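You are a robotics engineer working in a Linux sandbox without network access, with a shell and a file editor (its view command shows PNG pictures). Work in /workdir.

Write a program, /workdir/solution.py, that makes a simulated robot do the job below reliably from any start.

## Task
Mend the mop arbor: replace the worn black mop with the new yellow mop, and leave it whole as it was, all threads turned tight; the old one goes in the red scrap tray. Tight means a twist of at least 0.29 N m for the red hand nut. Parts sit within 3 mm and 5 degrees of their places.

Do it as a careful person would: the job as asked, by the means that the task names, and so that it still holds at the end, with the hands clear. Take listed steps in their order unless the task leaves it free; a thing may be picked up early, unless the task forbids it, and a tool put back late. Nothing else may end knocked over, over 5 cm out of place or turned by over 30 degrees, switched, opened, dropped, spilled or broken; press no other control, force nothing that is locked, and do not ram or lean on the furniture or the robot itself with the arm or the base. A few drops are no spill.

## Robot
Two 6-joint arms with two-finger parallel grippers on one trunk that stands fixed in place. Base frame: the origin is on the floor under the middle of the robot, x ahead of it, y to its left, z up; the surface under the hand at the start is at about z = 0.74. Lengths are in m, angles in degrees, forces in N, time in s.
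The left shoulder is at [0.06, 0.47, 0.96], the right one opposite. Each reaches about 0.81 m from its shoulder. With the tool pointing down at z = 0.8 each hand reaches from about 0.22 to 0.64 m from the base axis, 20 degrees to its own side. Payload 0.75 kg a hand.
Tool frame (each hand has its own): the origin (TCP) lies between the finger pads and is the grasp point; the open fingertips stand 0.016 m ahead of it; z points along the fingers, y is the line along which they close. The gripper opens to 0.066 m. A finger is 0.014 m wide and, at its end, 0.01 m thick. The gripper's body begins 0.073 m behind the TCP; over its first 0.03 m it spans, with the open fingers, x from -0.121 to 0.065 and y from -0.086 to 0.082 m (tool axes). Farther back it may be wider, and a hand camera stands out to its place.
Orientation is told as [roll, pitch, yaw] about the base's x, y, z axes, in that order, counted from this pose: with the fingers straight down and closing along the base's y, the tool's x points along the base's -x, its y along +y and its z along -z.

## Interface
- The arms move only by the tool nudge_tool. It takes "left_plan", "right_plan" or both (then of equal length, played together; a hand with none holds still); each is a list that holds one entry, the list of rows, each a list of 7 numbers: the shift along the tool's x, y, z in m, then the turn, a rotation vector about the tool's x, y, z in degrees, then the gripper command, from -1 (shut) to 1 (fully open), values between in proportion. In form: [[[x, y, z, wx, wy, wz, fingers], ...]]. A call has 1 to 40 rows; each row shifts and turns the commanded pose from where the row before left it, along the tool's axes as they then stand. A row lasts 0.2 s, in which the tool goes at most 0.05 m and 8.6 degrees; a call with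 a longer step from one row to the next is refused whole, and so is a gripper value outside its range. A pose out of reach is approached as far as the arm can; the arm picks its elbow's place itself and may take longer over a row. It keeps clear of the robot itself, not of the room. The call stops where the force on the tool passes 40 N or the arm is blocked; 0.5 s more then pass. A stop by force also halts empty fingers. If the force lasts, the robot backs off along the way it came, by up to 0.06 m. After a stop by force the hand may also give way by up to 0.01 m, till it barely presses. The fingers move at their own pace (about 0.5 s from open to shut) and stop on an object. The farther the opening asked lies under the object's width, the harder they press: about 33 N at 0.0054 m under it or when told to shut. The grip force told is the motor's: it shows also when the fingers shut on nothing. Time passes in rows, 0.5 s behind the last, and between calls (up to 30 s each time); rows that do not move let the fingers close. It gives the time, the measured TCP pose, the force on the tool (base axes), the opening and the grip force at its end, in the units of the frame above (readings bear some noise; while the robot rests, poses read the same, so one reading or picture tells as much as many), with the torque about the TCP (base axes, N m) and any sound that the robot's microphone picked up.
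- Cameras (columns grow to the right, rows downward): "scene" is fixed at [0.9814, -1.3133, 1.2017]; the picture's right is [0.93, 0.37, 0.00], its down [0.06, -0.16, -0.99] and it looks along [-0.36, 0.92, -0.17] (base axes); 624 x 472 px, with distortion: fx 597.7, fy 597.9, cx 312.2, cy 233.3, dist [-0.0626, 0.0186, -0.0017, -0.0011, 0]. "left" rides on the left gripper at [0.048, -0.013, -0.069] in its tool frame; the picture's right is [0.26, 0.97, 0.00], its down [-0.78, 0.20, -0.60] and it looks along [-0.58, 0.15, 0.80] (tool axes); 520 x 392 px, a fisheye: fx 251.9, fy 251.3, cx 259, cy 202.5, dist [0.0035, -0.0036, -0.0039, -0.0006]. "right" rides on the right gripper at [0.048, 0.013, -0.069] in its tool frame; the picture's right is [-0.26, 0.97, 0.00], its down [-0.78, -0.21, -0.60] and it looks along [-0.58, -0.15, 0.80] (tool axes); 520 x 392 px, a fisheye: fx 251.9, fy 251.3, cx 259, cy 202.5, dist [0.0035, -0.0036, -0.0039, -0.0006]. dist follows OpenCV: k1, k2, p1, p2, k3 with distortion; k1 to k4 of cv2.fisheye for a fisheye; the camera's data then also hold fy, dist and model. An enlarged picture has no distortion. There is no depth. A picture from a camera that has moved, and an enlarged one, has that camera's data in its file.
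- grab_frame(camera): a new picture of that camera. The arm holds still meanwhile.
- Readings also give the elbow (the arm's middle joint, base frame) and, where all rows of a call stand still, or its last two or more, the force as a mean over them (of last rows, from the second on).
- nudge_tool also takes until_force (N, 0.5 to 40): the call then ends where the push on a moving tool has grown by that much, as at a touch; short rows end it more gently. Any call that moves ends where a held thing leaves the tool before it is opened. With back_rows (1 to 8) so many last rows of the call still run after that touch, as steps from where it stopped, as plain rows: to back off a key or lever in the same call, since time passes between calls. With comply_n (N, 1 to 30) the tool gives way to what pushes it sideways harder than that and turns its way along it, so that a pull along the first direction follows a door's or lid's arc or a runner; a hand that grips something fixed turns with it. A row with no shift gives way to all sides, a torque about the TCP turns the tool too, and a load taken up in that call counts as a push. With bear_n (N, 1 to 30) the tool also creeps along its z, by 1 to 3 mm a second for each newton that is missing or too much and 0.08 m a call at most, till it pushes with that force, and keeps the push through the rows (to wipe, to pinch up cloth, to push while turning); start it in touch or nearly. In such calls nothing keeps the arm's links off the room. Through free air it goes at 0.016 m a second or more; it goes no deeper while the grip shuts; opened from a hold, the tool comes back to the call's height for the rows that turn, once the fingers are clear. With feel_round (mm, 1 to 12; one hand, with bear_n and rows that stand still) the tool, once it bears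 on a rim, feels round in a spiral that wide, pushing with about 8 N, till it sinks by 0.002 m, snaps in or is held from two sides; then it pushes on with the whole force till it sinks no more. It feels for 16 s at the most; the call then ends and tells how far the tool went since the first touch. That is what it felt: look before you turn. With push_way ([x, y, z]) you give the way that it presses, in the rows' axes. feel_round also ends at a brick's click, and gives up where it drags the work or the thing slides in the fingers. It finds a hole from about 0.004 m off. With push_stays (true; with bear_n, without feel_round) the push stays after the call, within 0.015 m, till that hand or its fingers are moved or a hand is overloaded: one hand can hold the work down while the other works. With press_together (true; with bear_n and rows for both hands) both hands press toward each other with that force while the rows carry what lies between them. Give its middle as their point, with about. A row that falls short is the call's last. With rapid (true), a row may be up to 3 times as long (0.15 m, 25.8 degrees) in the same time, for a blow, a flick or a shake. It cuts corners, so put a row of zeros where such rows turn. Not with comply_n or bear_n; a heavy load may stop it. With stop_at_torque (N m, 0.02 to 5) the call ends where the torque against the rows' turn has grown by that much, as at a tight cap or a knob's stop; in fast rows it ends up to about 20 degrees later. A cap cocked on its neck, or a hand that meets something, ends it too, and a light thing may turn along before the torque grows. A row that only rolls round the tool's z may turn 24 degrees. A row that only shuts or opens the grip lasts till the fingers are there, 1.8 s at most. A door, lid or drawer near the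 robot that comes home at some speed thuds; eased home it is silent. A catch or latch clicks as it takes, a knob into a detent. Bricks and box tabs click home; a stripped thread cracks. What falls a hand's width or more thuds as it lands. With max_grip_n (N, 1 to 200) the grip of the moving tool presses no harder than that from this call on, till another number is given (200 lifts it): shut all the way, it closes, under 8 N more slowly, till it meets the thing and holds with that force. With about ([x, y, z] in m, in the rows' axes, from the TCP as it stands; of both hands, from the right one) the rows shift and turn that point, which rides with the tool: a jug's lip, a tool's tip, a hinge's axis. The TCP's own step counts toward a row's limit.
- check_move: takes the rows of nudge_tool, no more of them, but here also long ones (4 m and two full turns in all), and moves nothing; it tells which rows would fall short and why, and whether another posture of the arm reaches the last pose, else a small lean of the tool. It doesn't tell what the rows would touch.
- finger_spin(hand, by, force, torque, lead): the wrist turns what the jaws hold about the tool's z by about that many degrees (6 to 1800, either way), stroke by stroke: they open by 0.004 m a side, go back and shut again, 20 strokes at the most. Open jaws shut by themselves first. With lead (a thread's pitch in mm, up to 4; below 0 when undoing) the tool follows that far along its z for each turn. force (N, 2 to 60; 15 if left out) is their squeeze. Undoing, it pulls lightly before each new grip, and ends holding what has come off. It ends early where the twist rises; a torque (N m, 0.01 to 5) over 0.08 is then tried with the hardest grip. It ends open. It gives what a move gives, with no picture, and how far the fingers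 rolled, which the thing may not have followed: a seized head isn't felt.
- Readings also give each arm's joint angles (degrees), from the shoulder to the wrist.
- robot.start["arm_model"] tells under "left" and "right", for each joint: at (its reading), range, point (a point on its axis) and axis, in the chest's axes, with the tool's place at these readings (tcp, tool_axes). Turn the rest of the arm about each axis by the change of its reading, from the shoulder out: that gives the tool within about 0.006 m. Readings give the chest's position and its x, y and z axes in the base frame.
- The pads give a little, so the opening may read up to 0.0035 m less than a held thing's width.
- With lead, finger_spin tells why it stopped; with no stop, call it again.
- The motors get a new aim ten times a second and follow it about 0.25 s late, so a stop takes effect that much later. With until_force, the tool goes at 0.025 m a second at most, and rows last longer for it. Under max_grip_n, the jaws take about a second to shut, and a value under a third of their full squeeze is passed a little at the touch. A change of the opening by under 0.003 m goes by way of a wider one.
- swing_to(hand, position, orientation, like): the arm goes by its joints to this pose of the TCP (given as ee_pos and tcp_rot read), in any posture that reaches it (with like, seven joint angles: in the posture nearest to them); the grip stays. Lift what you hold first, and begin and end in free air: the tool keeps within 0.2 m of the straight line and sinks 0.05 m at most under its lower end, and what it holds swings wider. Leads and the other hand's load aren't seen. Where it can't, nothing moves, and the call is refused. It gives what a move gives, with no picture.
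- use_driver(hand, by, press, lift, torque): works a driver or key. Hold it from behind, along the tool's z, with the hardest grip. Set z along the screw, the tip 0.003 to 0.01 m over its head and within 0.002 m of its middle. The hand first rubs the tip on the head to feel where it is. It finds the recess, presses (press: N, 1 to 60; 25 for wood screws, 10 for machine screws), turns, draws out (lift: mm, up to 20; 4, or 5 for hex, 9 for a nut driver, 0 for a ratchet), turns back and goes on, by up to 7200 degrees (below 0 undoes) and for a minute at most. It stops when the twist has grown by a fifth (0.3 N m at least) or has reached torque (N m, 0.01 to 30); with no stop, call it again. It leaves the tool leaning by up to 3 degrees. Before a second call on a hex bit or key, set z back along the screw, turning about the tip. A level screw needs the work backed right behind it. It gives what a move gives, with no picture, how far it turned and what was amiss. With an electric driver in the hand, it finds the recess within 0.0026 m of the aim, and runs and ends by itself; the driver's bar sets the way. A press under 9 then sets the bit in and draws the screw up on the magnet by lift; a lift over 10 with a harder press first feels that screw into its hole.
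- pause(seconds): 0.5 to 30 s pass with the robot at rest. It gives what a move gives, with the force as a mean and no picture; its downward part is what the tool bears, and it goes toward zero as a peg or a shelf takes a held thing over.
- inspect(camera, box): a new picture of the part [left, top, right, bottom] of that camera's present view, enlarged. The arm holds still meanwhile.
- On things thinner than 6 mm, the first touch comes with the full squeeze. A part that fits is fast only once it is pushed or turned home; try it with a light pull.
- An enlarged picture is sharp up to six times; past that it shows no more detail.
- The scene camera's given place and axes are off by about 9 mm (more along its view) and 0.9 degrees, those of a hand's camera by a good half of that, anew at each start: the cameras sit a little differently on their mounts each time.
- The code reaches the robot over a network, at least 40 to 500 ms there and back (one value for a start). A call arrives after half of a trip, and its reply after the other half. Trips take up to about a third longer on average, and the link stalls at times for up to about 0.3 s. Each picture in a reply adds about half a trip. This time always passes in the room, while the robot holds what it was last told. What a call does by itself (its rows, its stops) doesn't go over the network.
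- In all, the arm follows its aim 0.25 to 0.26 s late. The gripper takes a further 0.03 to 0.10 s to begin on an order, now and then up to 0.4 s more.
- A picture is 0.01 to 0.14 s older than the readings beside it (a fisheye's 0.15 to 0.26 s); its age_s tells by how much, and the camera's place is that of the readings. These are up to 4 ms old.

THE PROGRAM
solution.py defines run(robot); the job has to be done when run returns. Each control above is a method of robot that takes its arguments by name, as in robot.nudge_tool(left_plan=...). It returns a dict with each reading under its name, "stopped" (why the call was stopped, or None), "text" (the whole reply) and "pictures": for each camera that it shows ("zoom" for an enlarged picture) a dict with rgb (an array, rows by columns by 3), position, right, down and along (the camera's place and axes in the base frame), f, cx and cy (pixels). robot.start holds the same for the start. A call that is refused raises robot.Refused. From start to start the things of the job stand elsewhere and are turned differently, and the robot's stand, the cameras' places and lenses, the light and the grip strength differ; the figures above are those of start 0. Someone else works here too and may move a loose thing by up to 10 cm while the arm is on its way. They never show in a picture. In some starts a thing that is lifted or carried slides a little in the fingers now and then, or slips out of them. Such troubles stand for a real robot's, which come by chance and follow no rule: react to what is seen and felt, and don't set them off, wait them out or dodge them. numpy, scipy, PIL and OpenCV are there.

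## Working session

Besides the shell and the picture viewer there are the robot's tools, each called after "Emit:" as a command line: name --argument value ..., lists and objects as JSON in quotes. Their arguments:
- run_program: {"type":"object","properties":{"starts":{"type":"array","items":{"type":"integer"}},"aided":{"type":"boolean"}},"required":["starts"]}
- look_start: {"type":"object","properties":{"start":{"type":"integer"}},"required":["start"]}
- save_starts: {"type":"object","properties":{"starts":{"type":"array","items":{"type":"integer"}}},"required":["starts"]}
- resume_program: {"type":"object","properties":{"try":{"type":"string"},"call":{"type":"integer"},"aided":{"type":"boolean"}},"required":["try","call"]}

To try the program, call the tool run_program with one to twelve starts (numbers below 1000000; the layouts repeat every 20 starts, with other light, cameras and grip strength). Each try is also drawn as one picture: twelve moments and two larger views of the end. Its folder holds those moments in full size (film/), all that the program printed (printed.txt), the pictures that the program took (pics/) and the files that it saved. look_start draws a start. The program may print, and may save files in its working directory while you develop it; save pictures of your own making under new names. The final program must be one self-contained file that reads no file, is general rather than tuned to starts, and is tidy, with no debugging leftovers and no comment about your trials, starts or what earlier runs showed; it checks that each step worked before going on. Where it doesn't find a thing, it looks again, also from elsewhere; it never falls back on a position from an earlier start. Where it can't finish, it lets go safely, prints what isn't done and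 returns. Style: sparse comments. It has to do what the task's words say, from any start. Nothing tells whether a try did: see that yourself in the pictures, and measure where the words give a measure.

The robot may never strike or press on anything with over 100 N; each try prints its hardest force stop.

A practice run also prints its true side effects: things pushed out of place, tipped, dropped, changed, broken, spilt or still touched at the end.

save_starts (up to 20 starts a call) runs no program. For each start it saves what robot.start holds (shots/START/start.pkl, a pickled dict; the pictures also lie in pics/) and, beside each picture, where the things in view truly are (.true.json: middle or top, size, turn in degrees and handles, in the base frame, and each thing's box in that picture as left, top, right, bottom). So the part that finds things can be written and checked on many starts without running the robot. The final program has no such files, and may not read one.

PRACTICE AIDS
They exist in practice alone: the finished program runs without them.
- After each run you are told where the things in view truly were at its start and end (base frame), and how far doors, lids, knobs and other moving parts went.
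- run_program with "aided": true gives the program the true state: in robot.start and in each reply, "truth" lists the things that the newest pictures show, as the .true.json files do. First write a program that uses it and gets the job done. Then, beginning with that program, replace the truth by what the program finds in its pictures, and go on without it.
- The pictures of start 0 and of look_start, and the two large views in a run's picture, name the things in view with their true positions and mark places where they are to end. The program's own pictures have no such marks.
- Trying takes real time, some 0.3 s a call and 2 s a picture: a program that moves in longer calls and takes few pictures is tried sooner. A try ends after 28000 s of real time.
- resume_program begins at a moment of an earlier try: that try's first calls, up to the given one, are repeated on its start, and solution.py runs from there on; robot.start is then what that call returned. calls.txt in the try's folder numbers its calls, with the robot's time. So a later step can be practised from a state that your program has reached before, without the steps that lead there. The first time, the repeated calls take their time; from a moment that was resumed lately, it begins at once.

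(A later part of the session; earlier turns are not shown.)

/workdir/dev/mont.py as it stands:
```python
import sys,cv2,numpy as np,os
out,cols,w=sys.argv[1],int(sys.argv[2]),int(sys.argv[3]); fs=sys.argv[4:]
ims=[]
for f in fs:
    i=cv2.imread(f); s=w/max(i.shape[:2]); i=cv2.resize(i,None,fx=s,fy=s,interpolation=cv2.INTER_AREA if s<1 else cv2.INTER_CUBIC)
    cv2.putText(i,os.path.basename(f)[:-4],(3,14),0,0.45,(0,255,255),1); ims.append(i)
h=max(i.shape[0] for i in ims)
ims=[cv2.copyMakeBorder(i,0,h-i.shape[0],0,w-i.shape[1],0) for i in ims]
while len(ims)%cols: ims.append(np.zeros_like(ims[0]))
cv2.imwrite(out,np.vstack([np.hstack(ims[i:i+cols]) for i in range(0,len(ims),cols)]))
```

View /tmp/m2015.png

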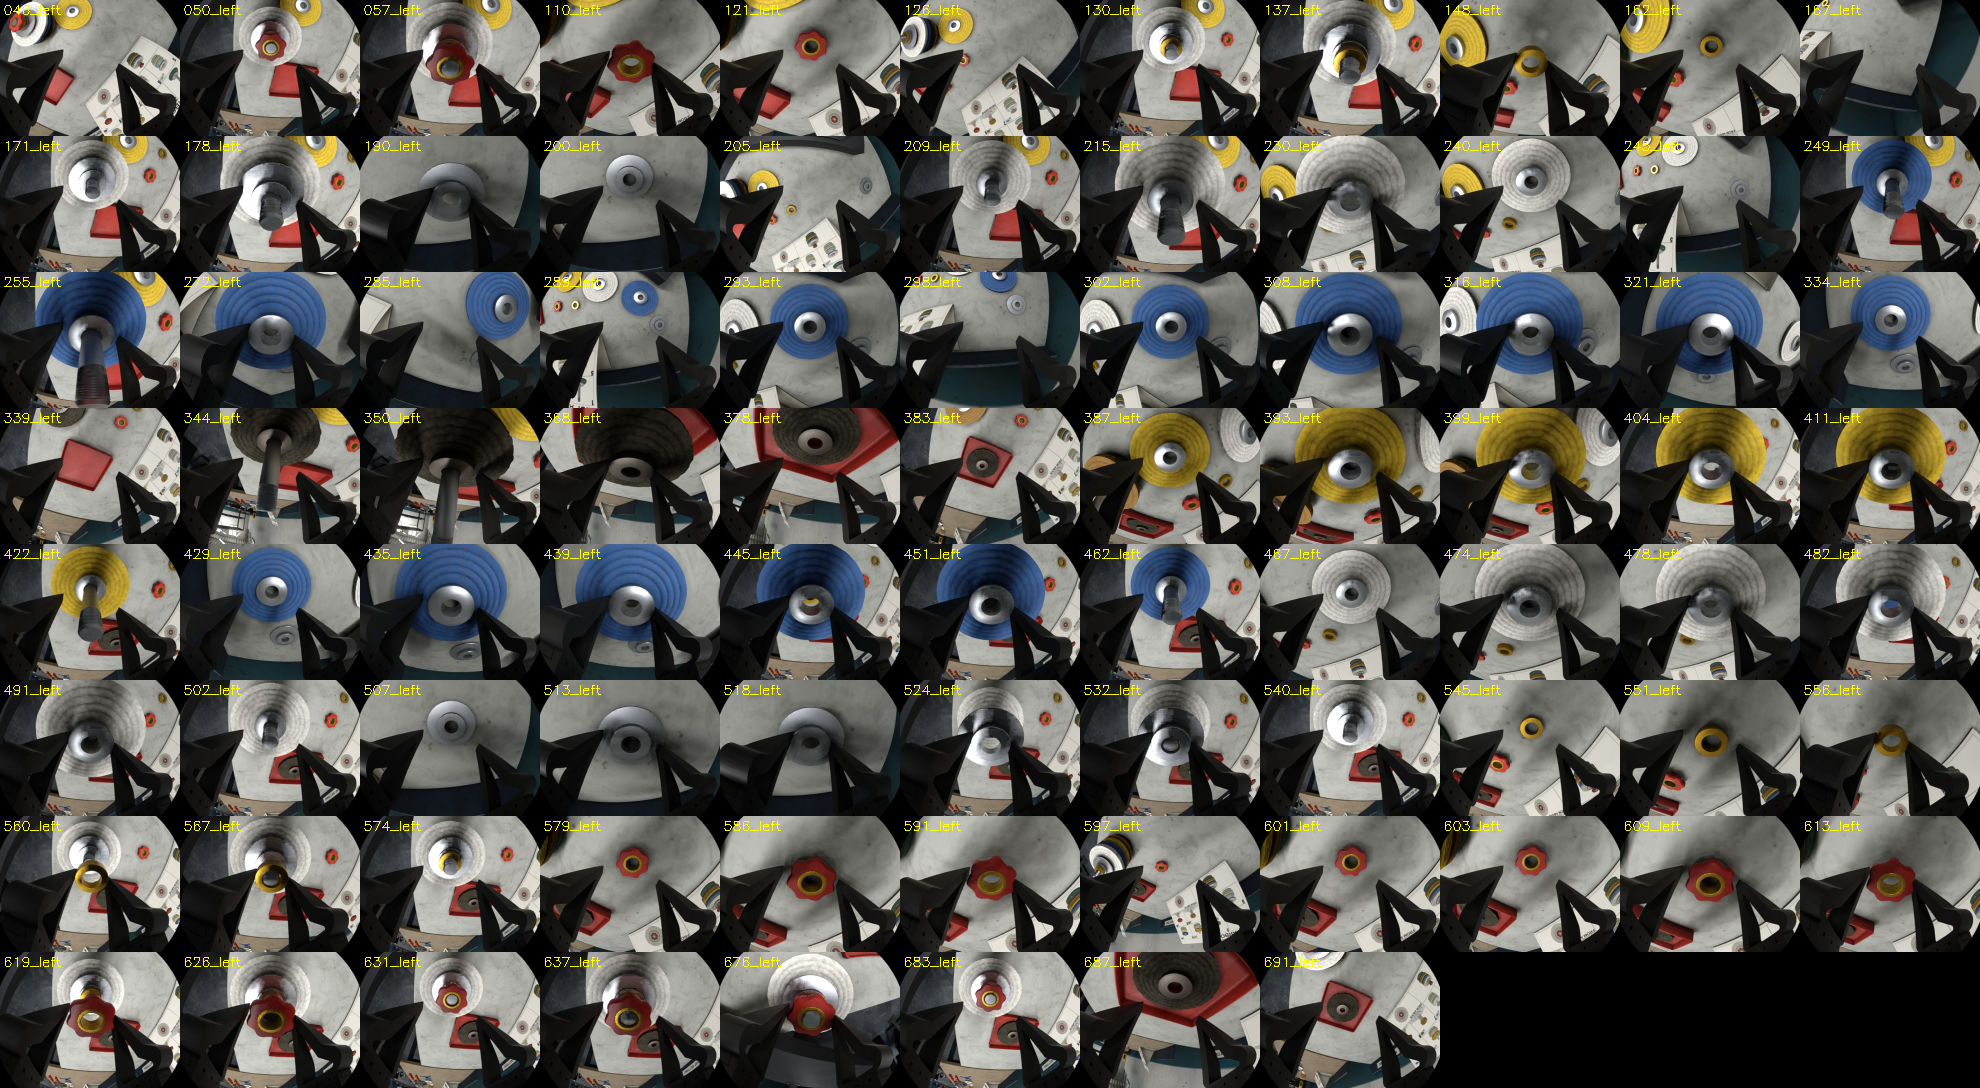

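View /tmp/m2012.png

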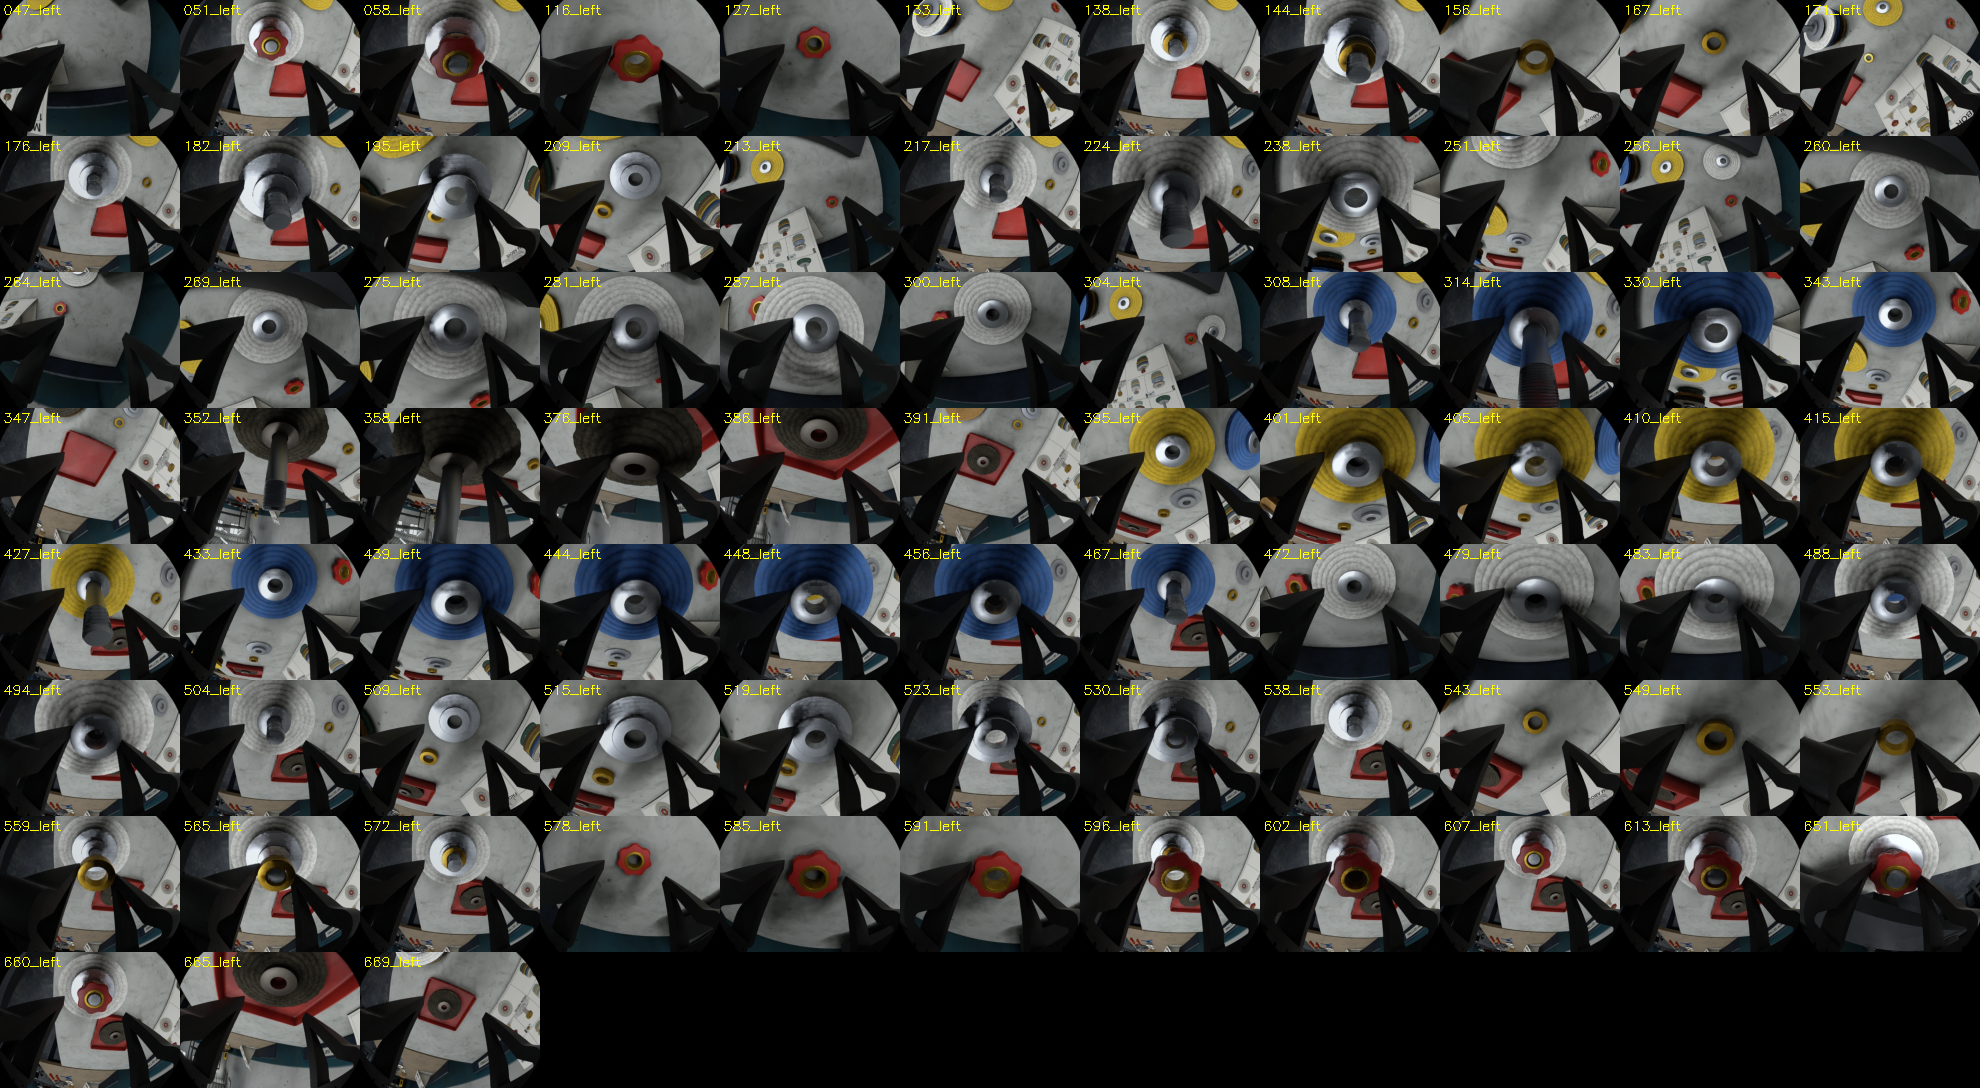

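View /tmp/m2016.png

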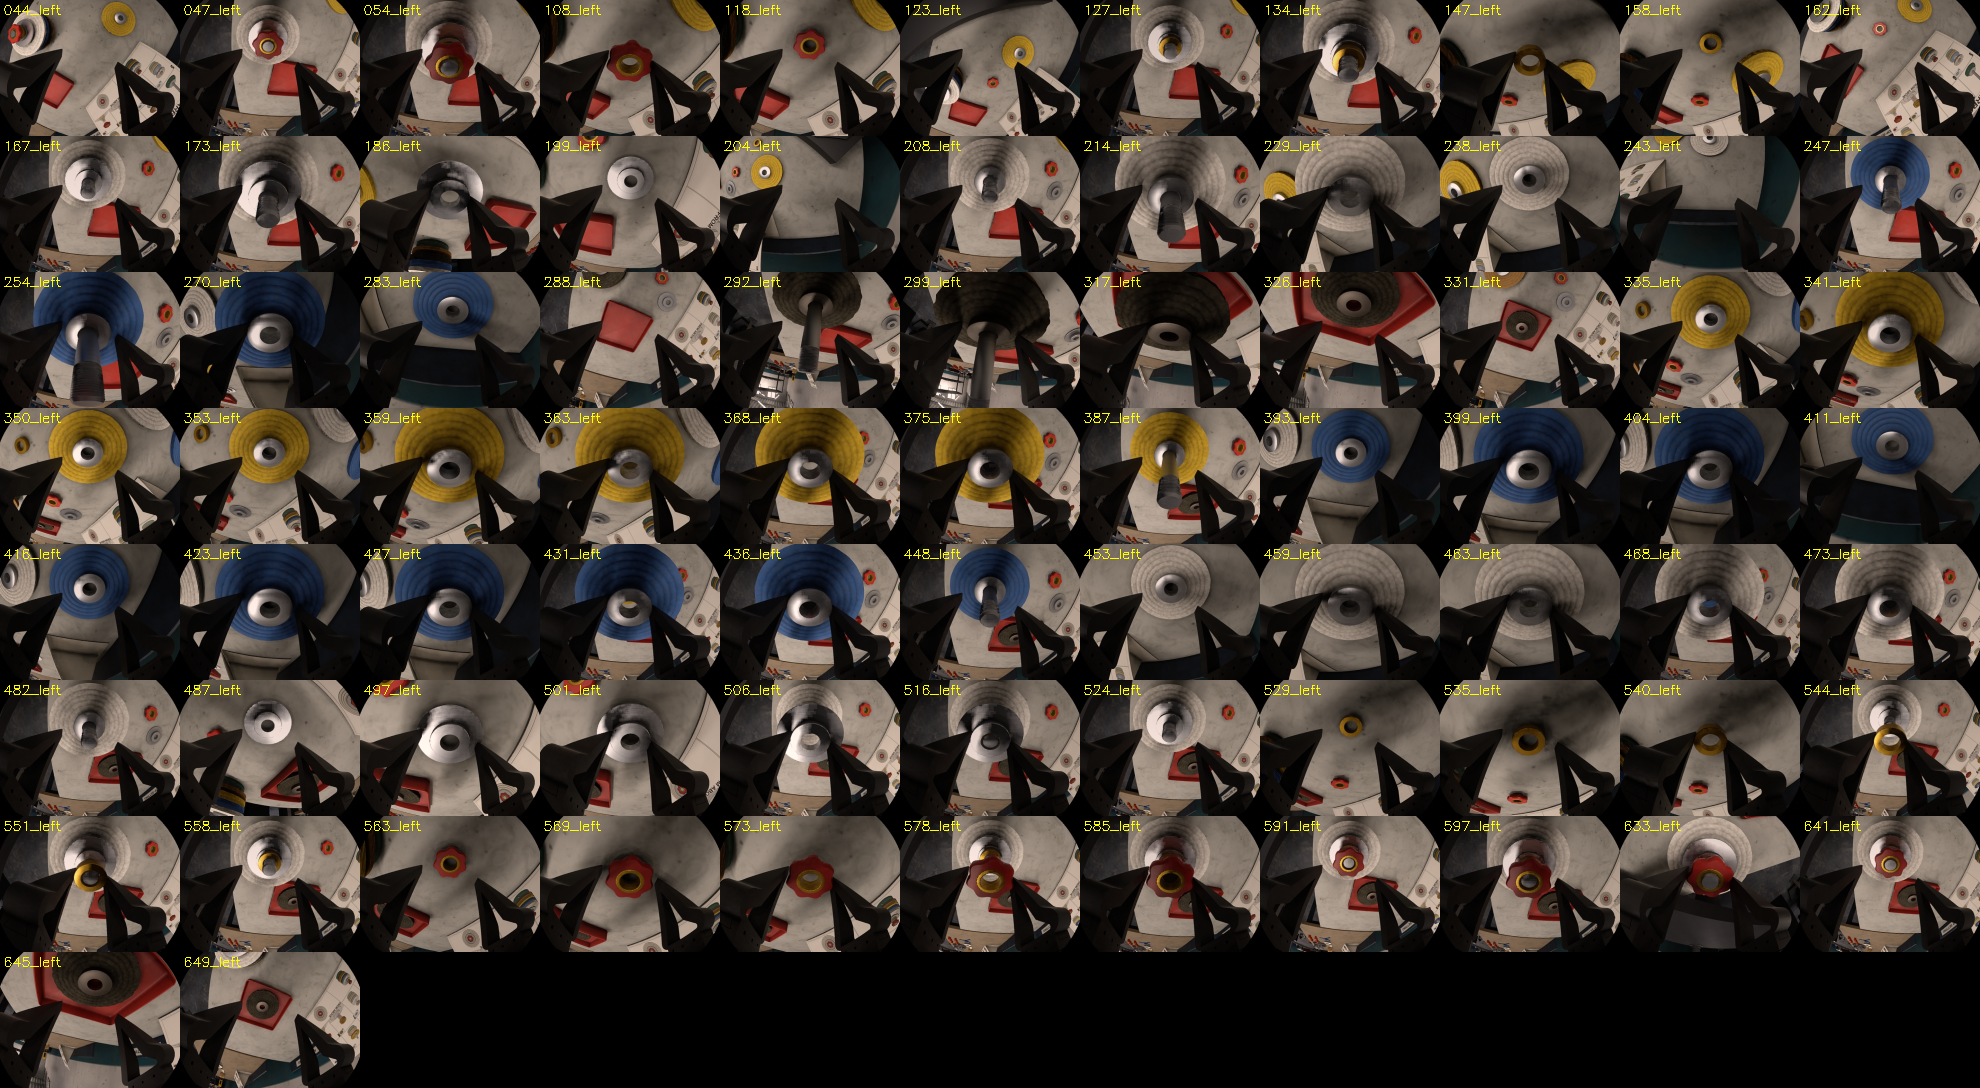

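```bash
cd /workdir/runs; for s in 2011 2014 2017 2018 2019 2021 2020 2022; do python3 ../dev/mont.py /tmp/m$s.png 13 140 $(ls 041_start$s/pics/*_left.png | tail -n +13); done; python3 - <<'E'
import cv2,numpy as np
for n,(a,b) in enumerate([(2020,2022),(2018,2019),(2021,2011),(2014,2017)]):
    A,B=cv2.imread(f'/tmp/m{a}.png'),cv2.imread(f'/tmp/m{b}.png')
    cv2.imwrite(f'/tmp/pair{n}.png',np.vstack([A,np.full((8,A.shape[1],3),255,np.uint8),B]))
E
```

```text
(no output)
```

View /tmp/pair0.png

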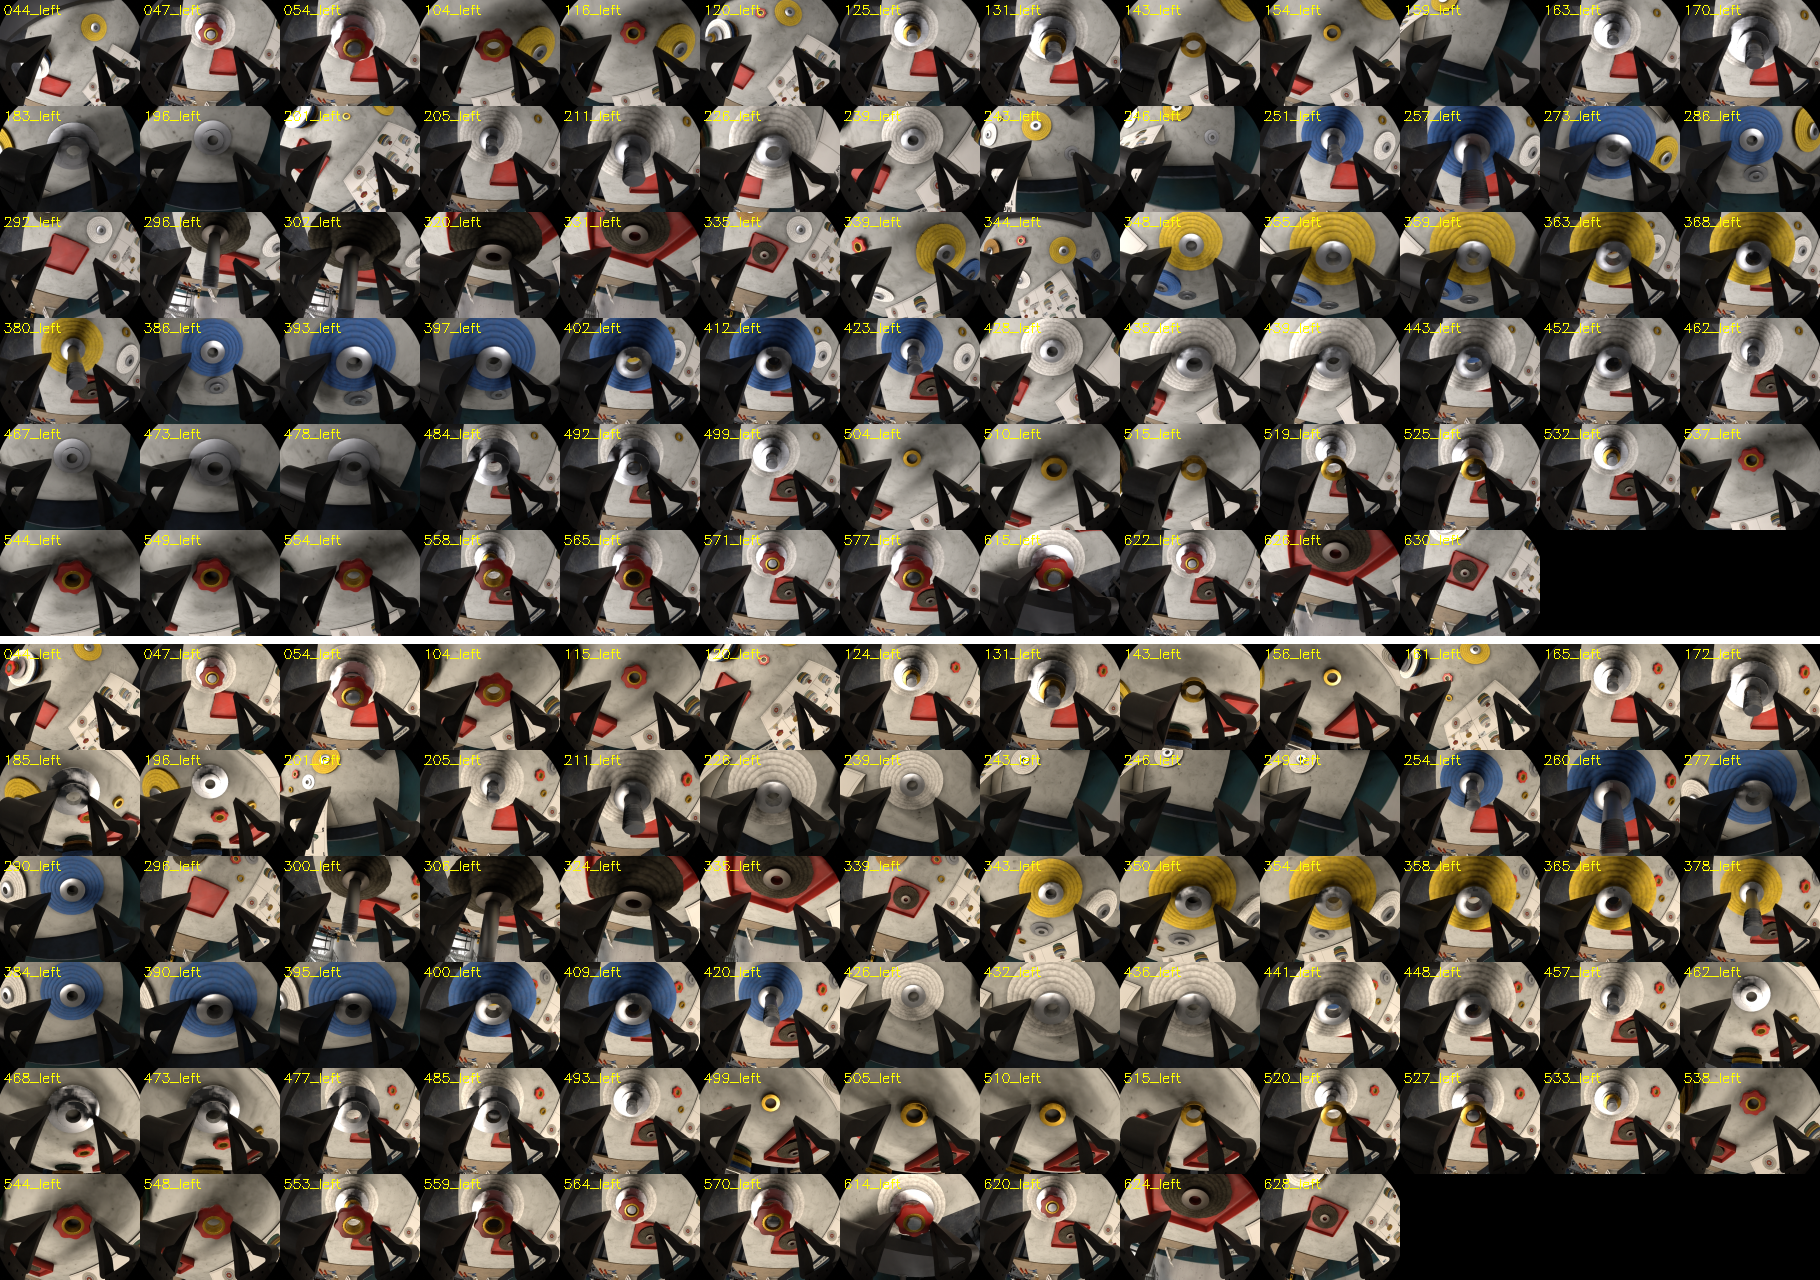

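View /tmp/pair1.png

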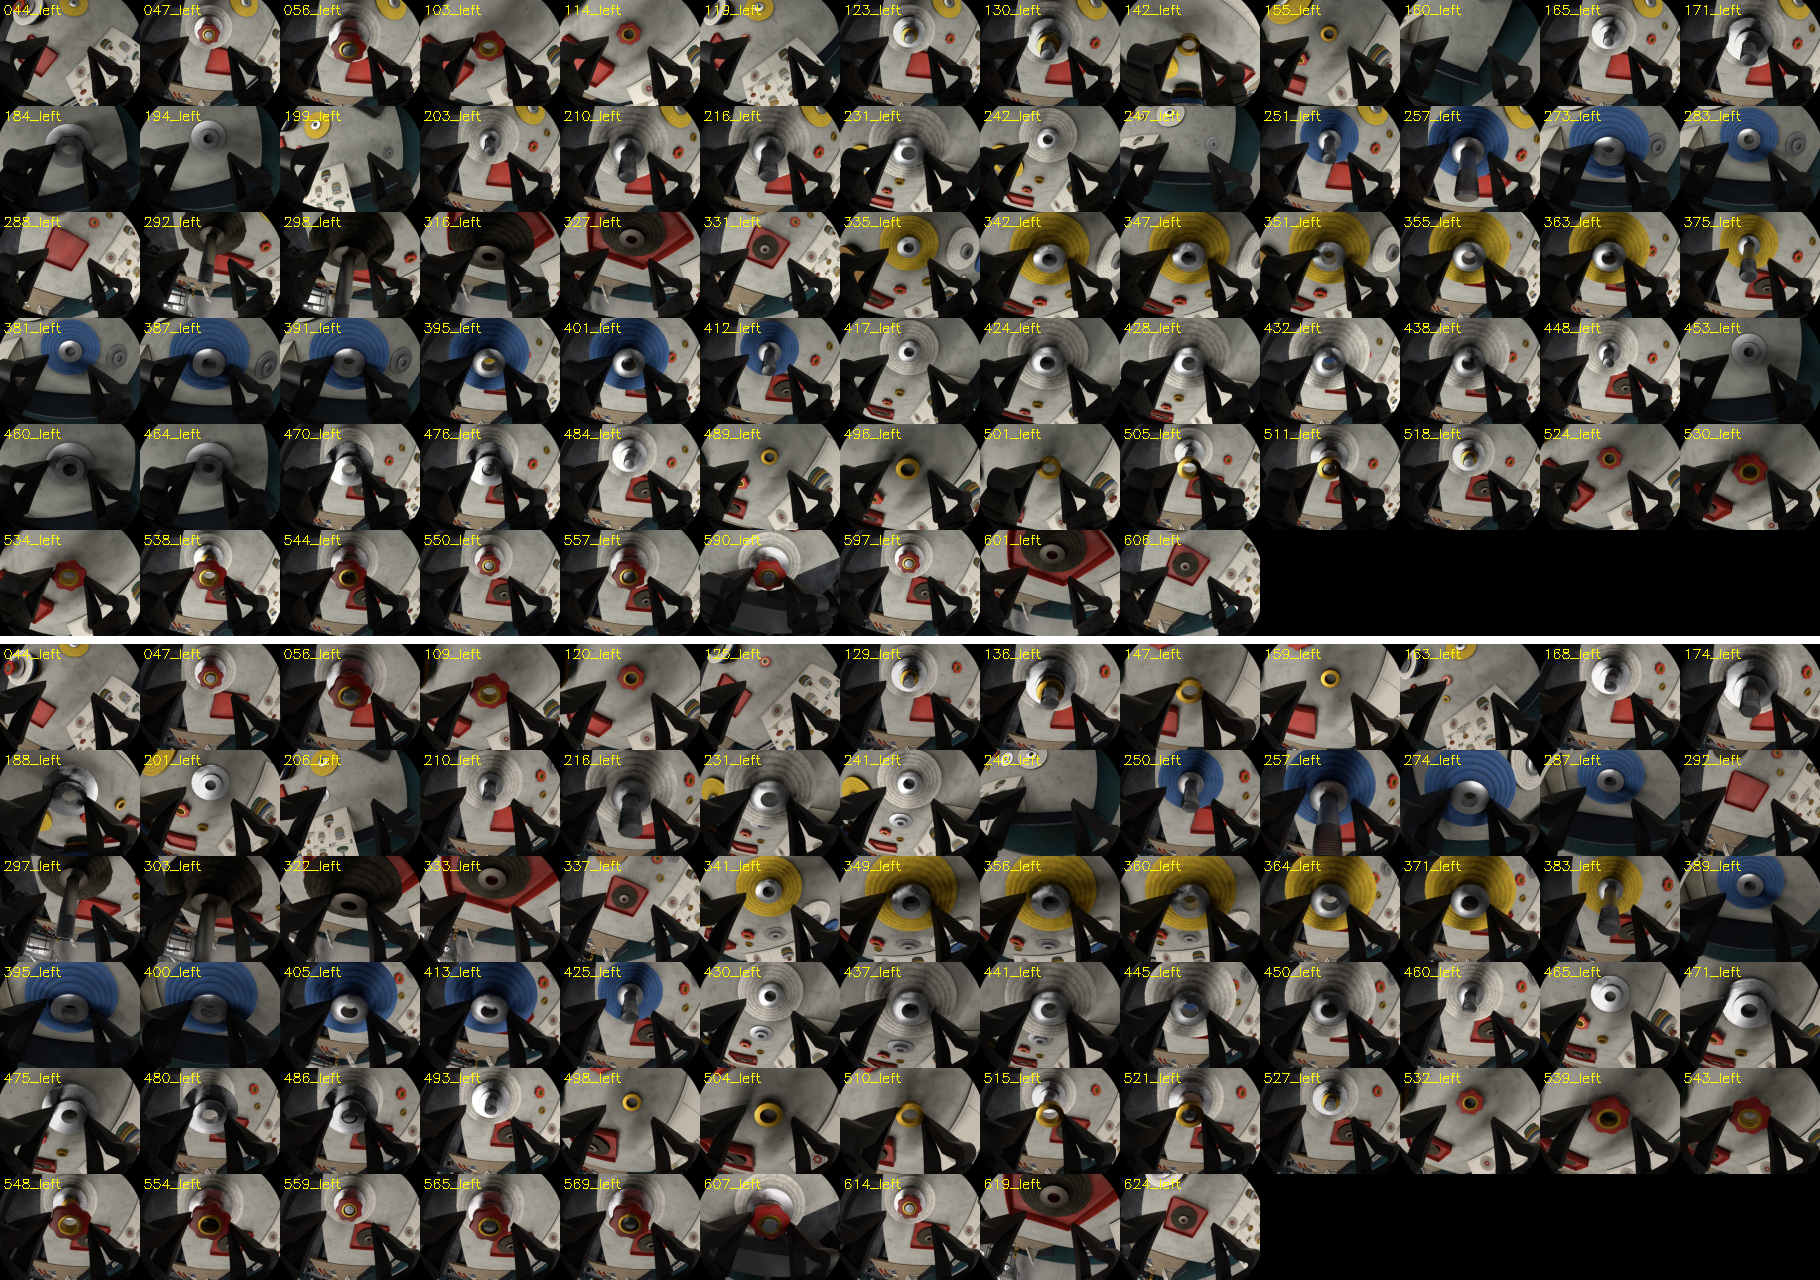

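View /tmp/pair2.png

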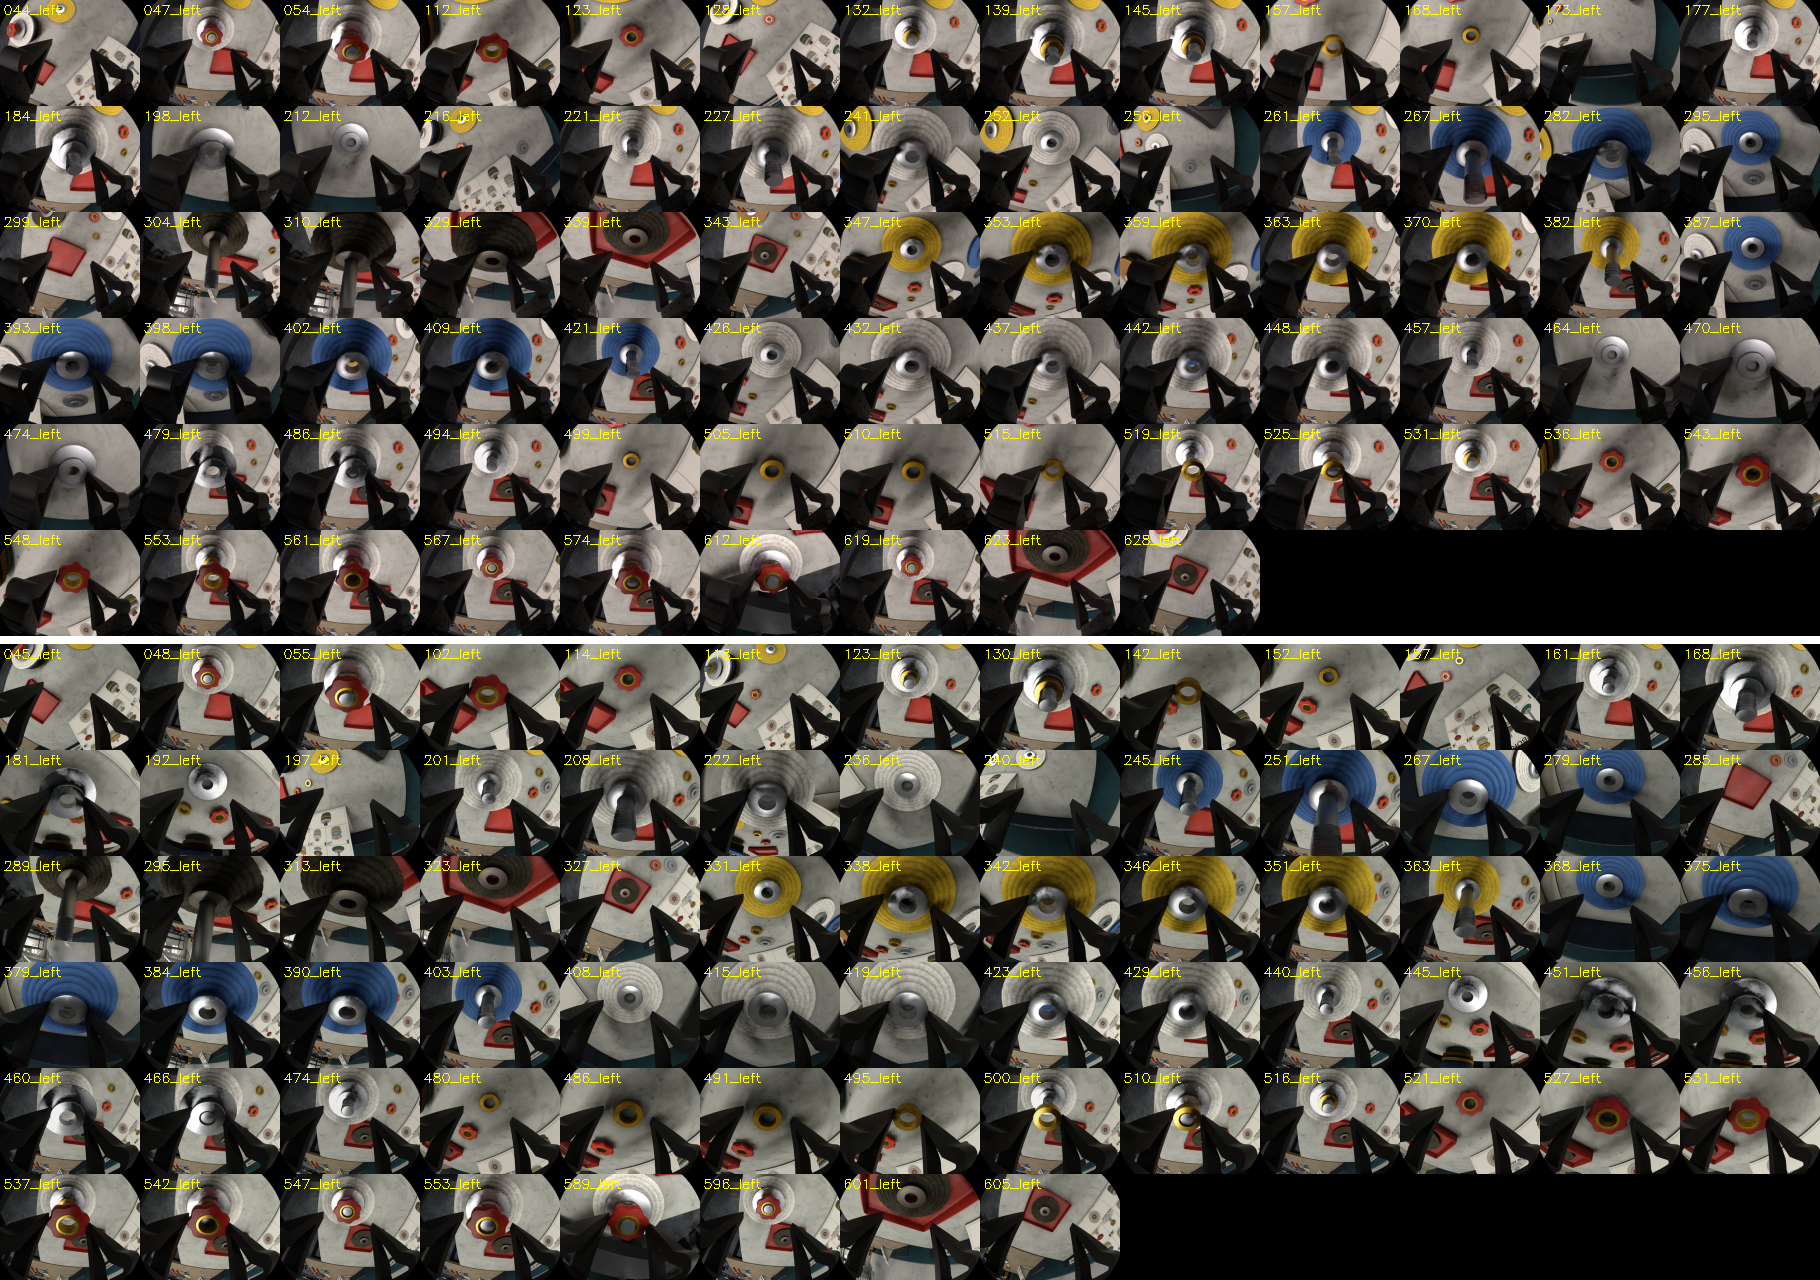

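View /tmp/pair3.png

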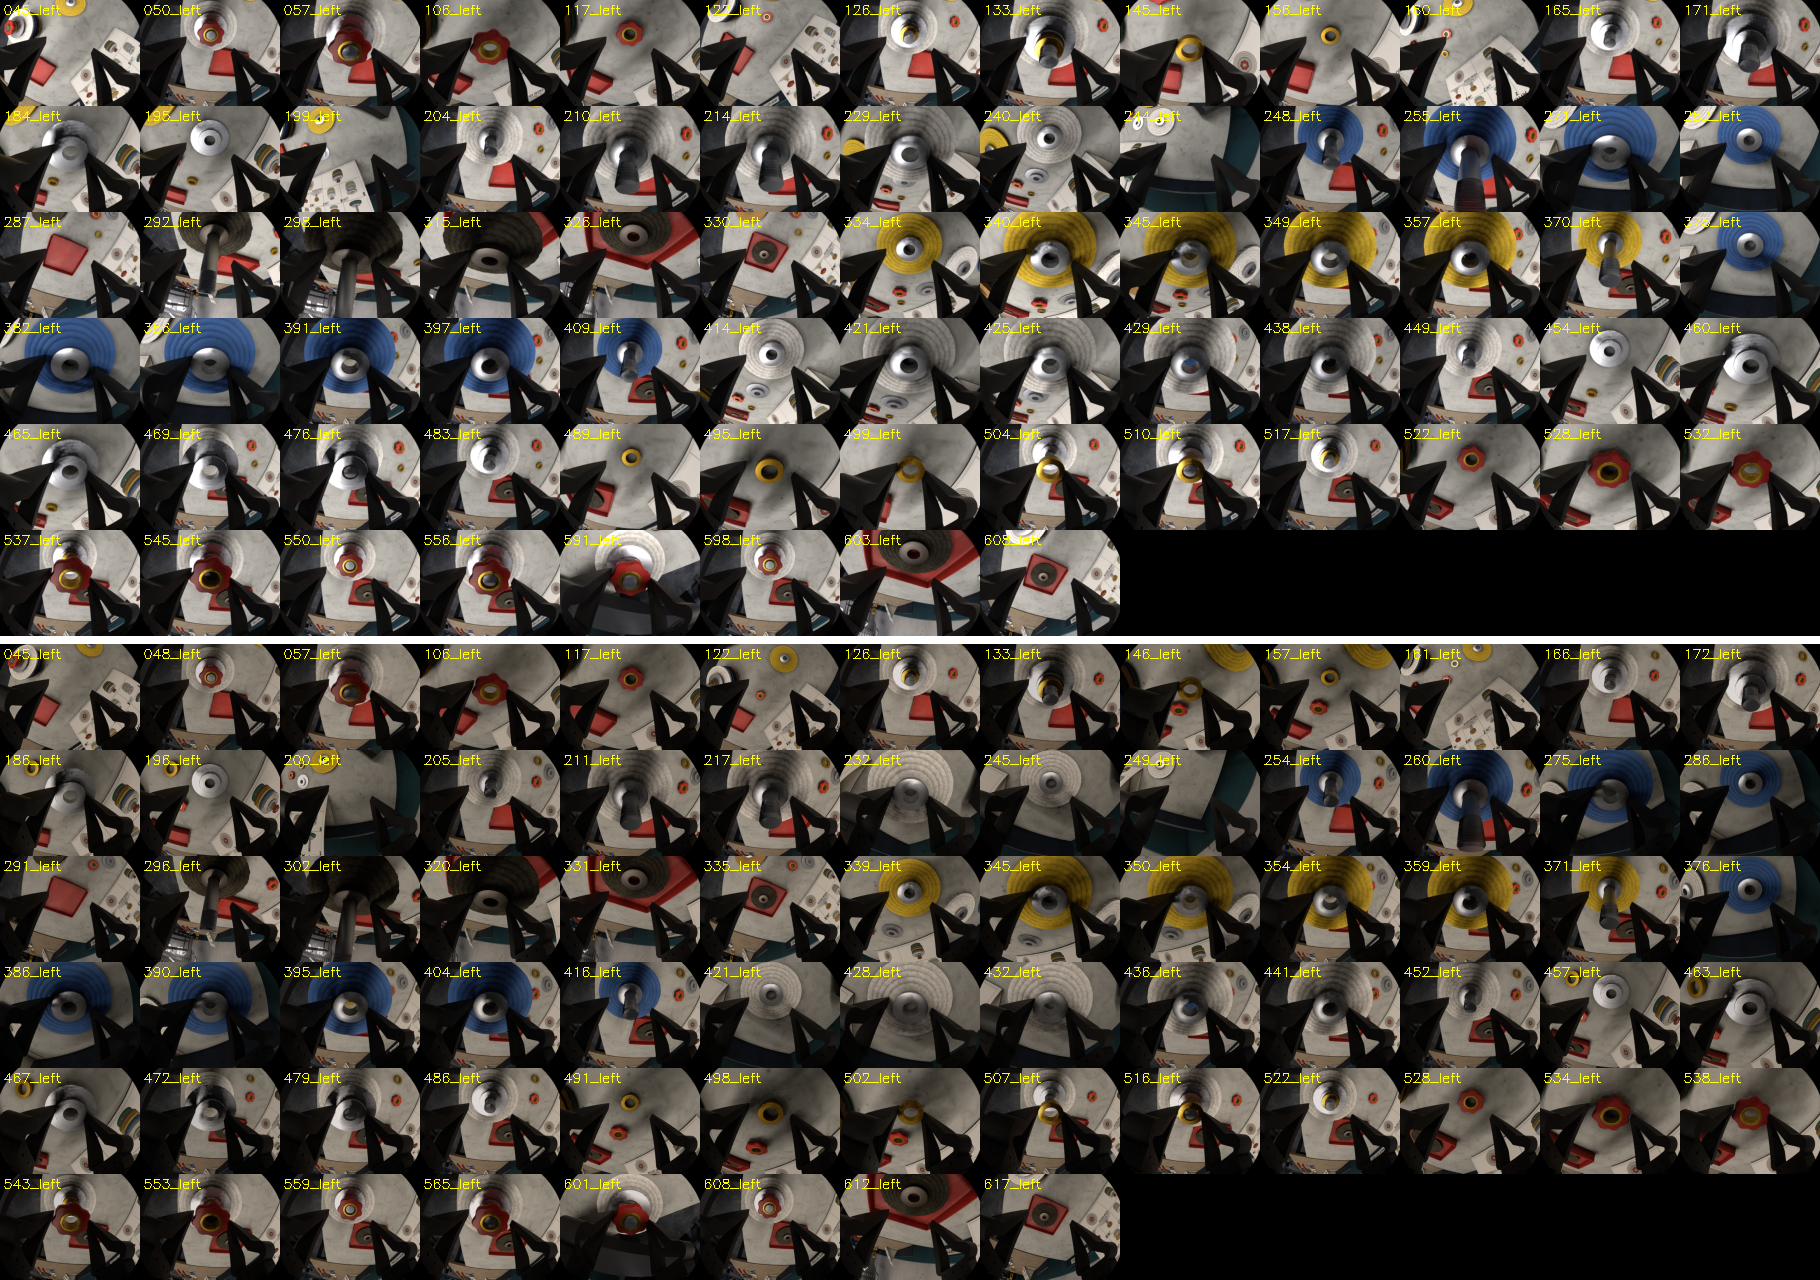

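```bash
cd /workdir; md5sum solution.py runs/041_start20{11,22}/solution.py; cat runs/041_*/printed.txt | sort | uniq -c
```

```text
8f5d4a312971b87dc9024c9d80c7006c  solution.py
8f5d4a312971b87dc9024c9d80c7006c  runs/041_start2011/solution.py
8f5d4a312971b87dc9024c9d80c7006c  runs/041_start2022/solution.py
     12 The yellow mop is on, the nut is tight and the black mop is in the scrap tray.
```

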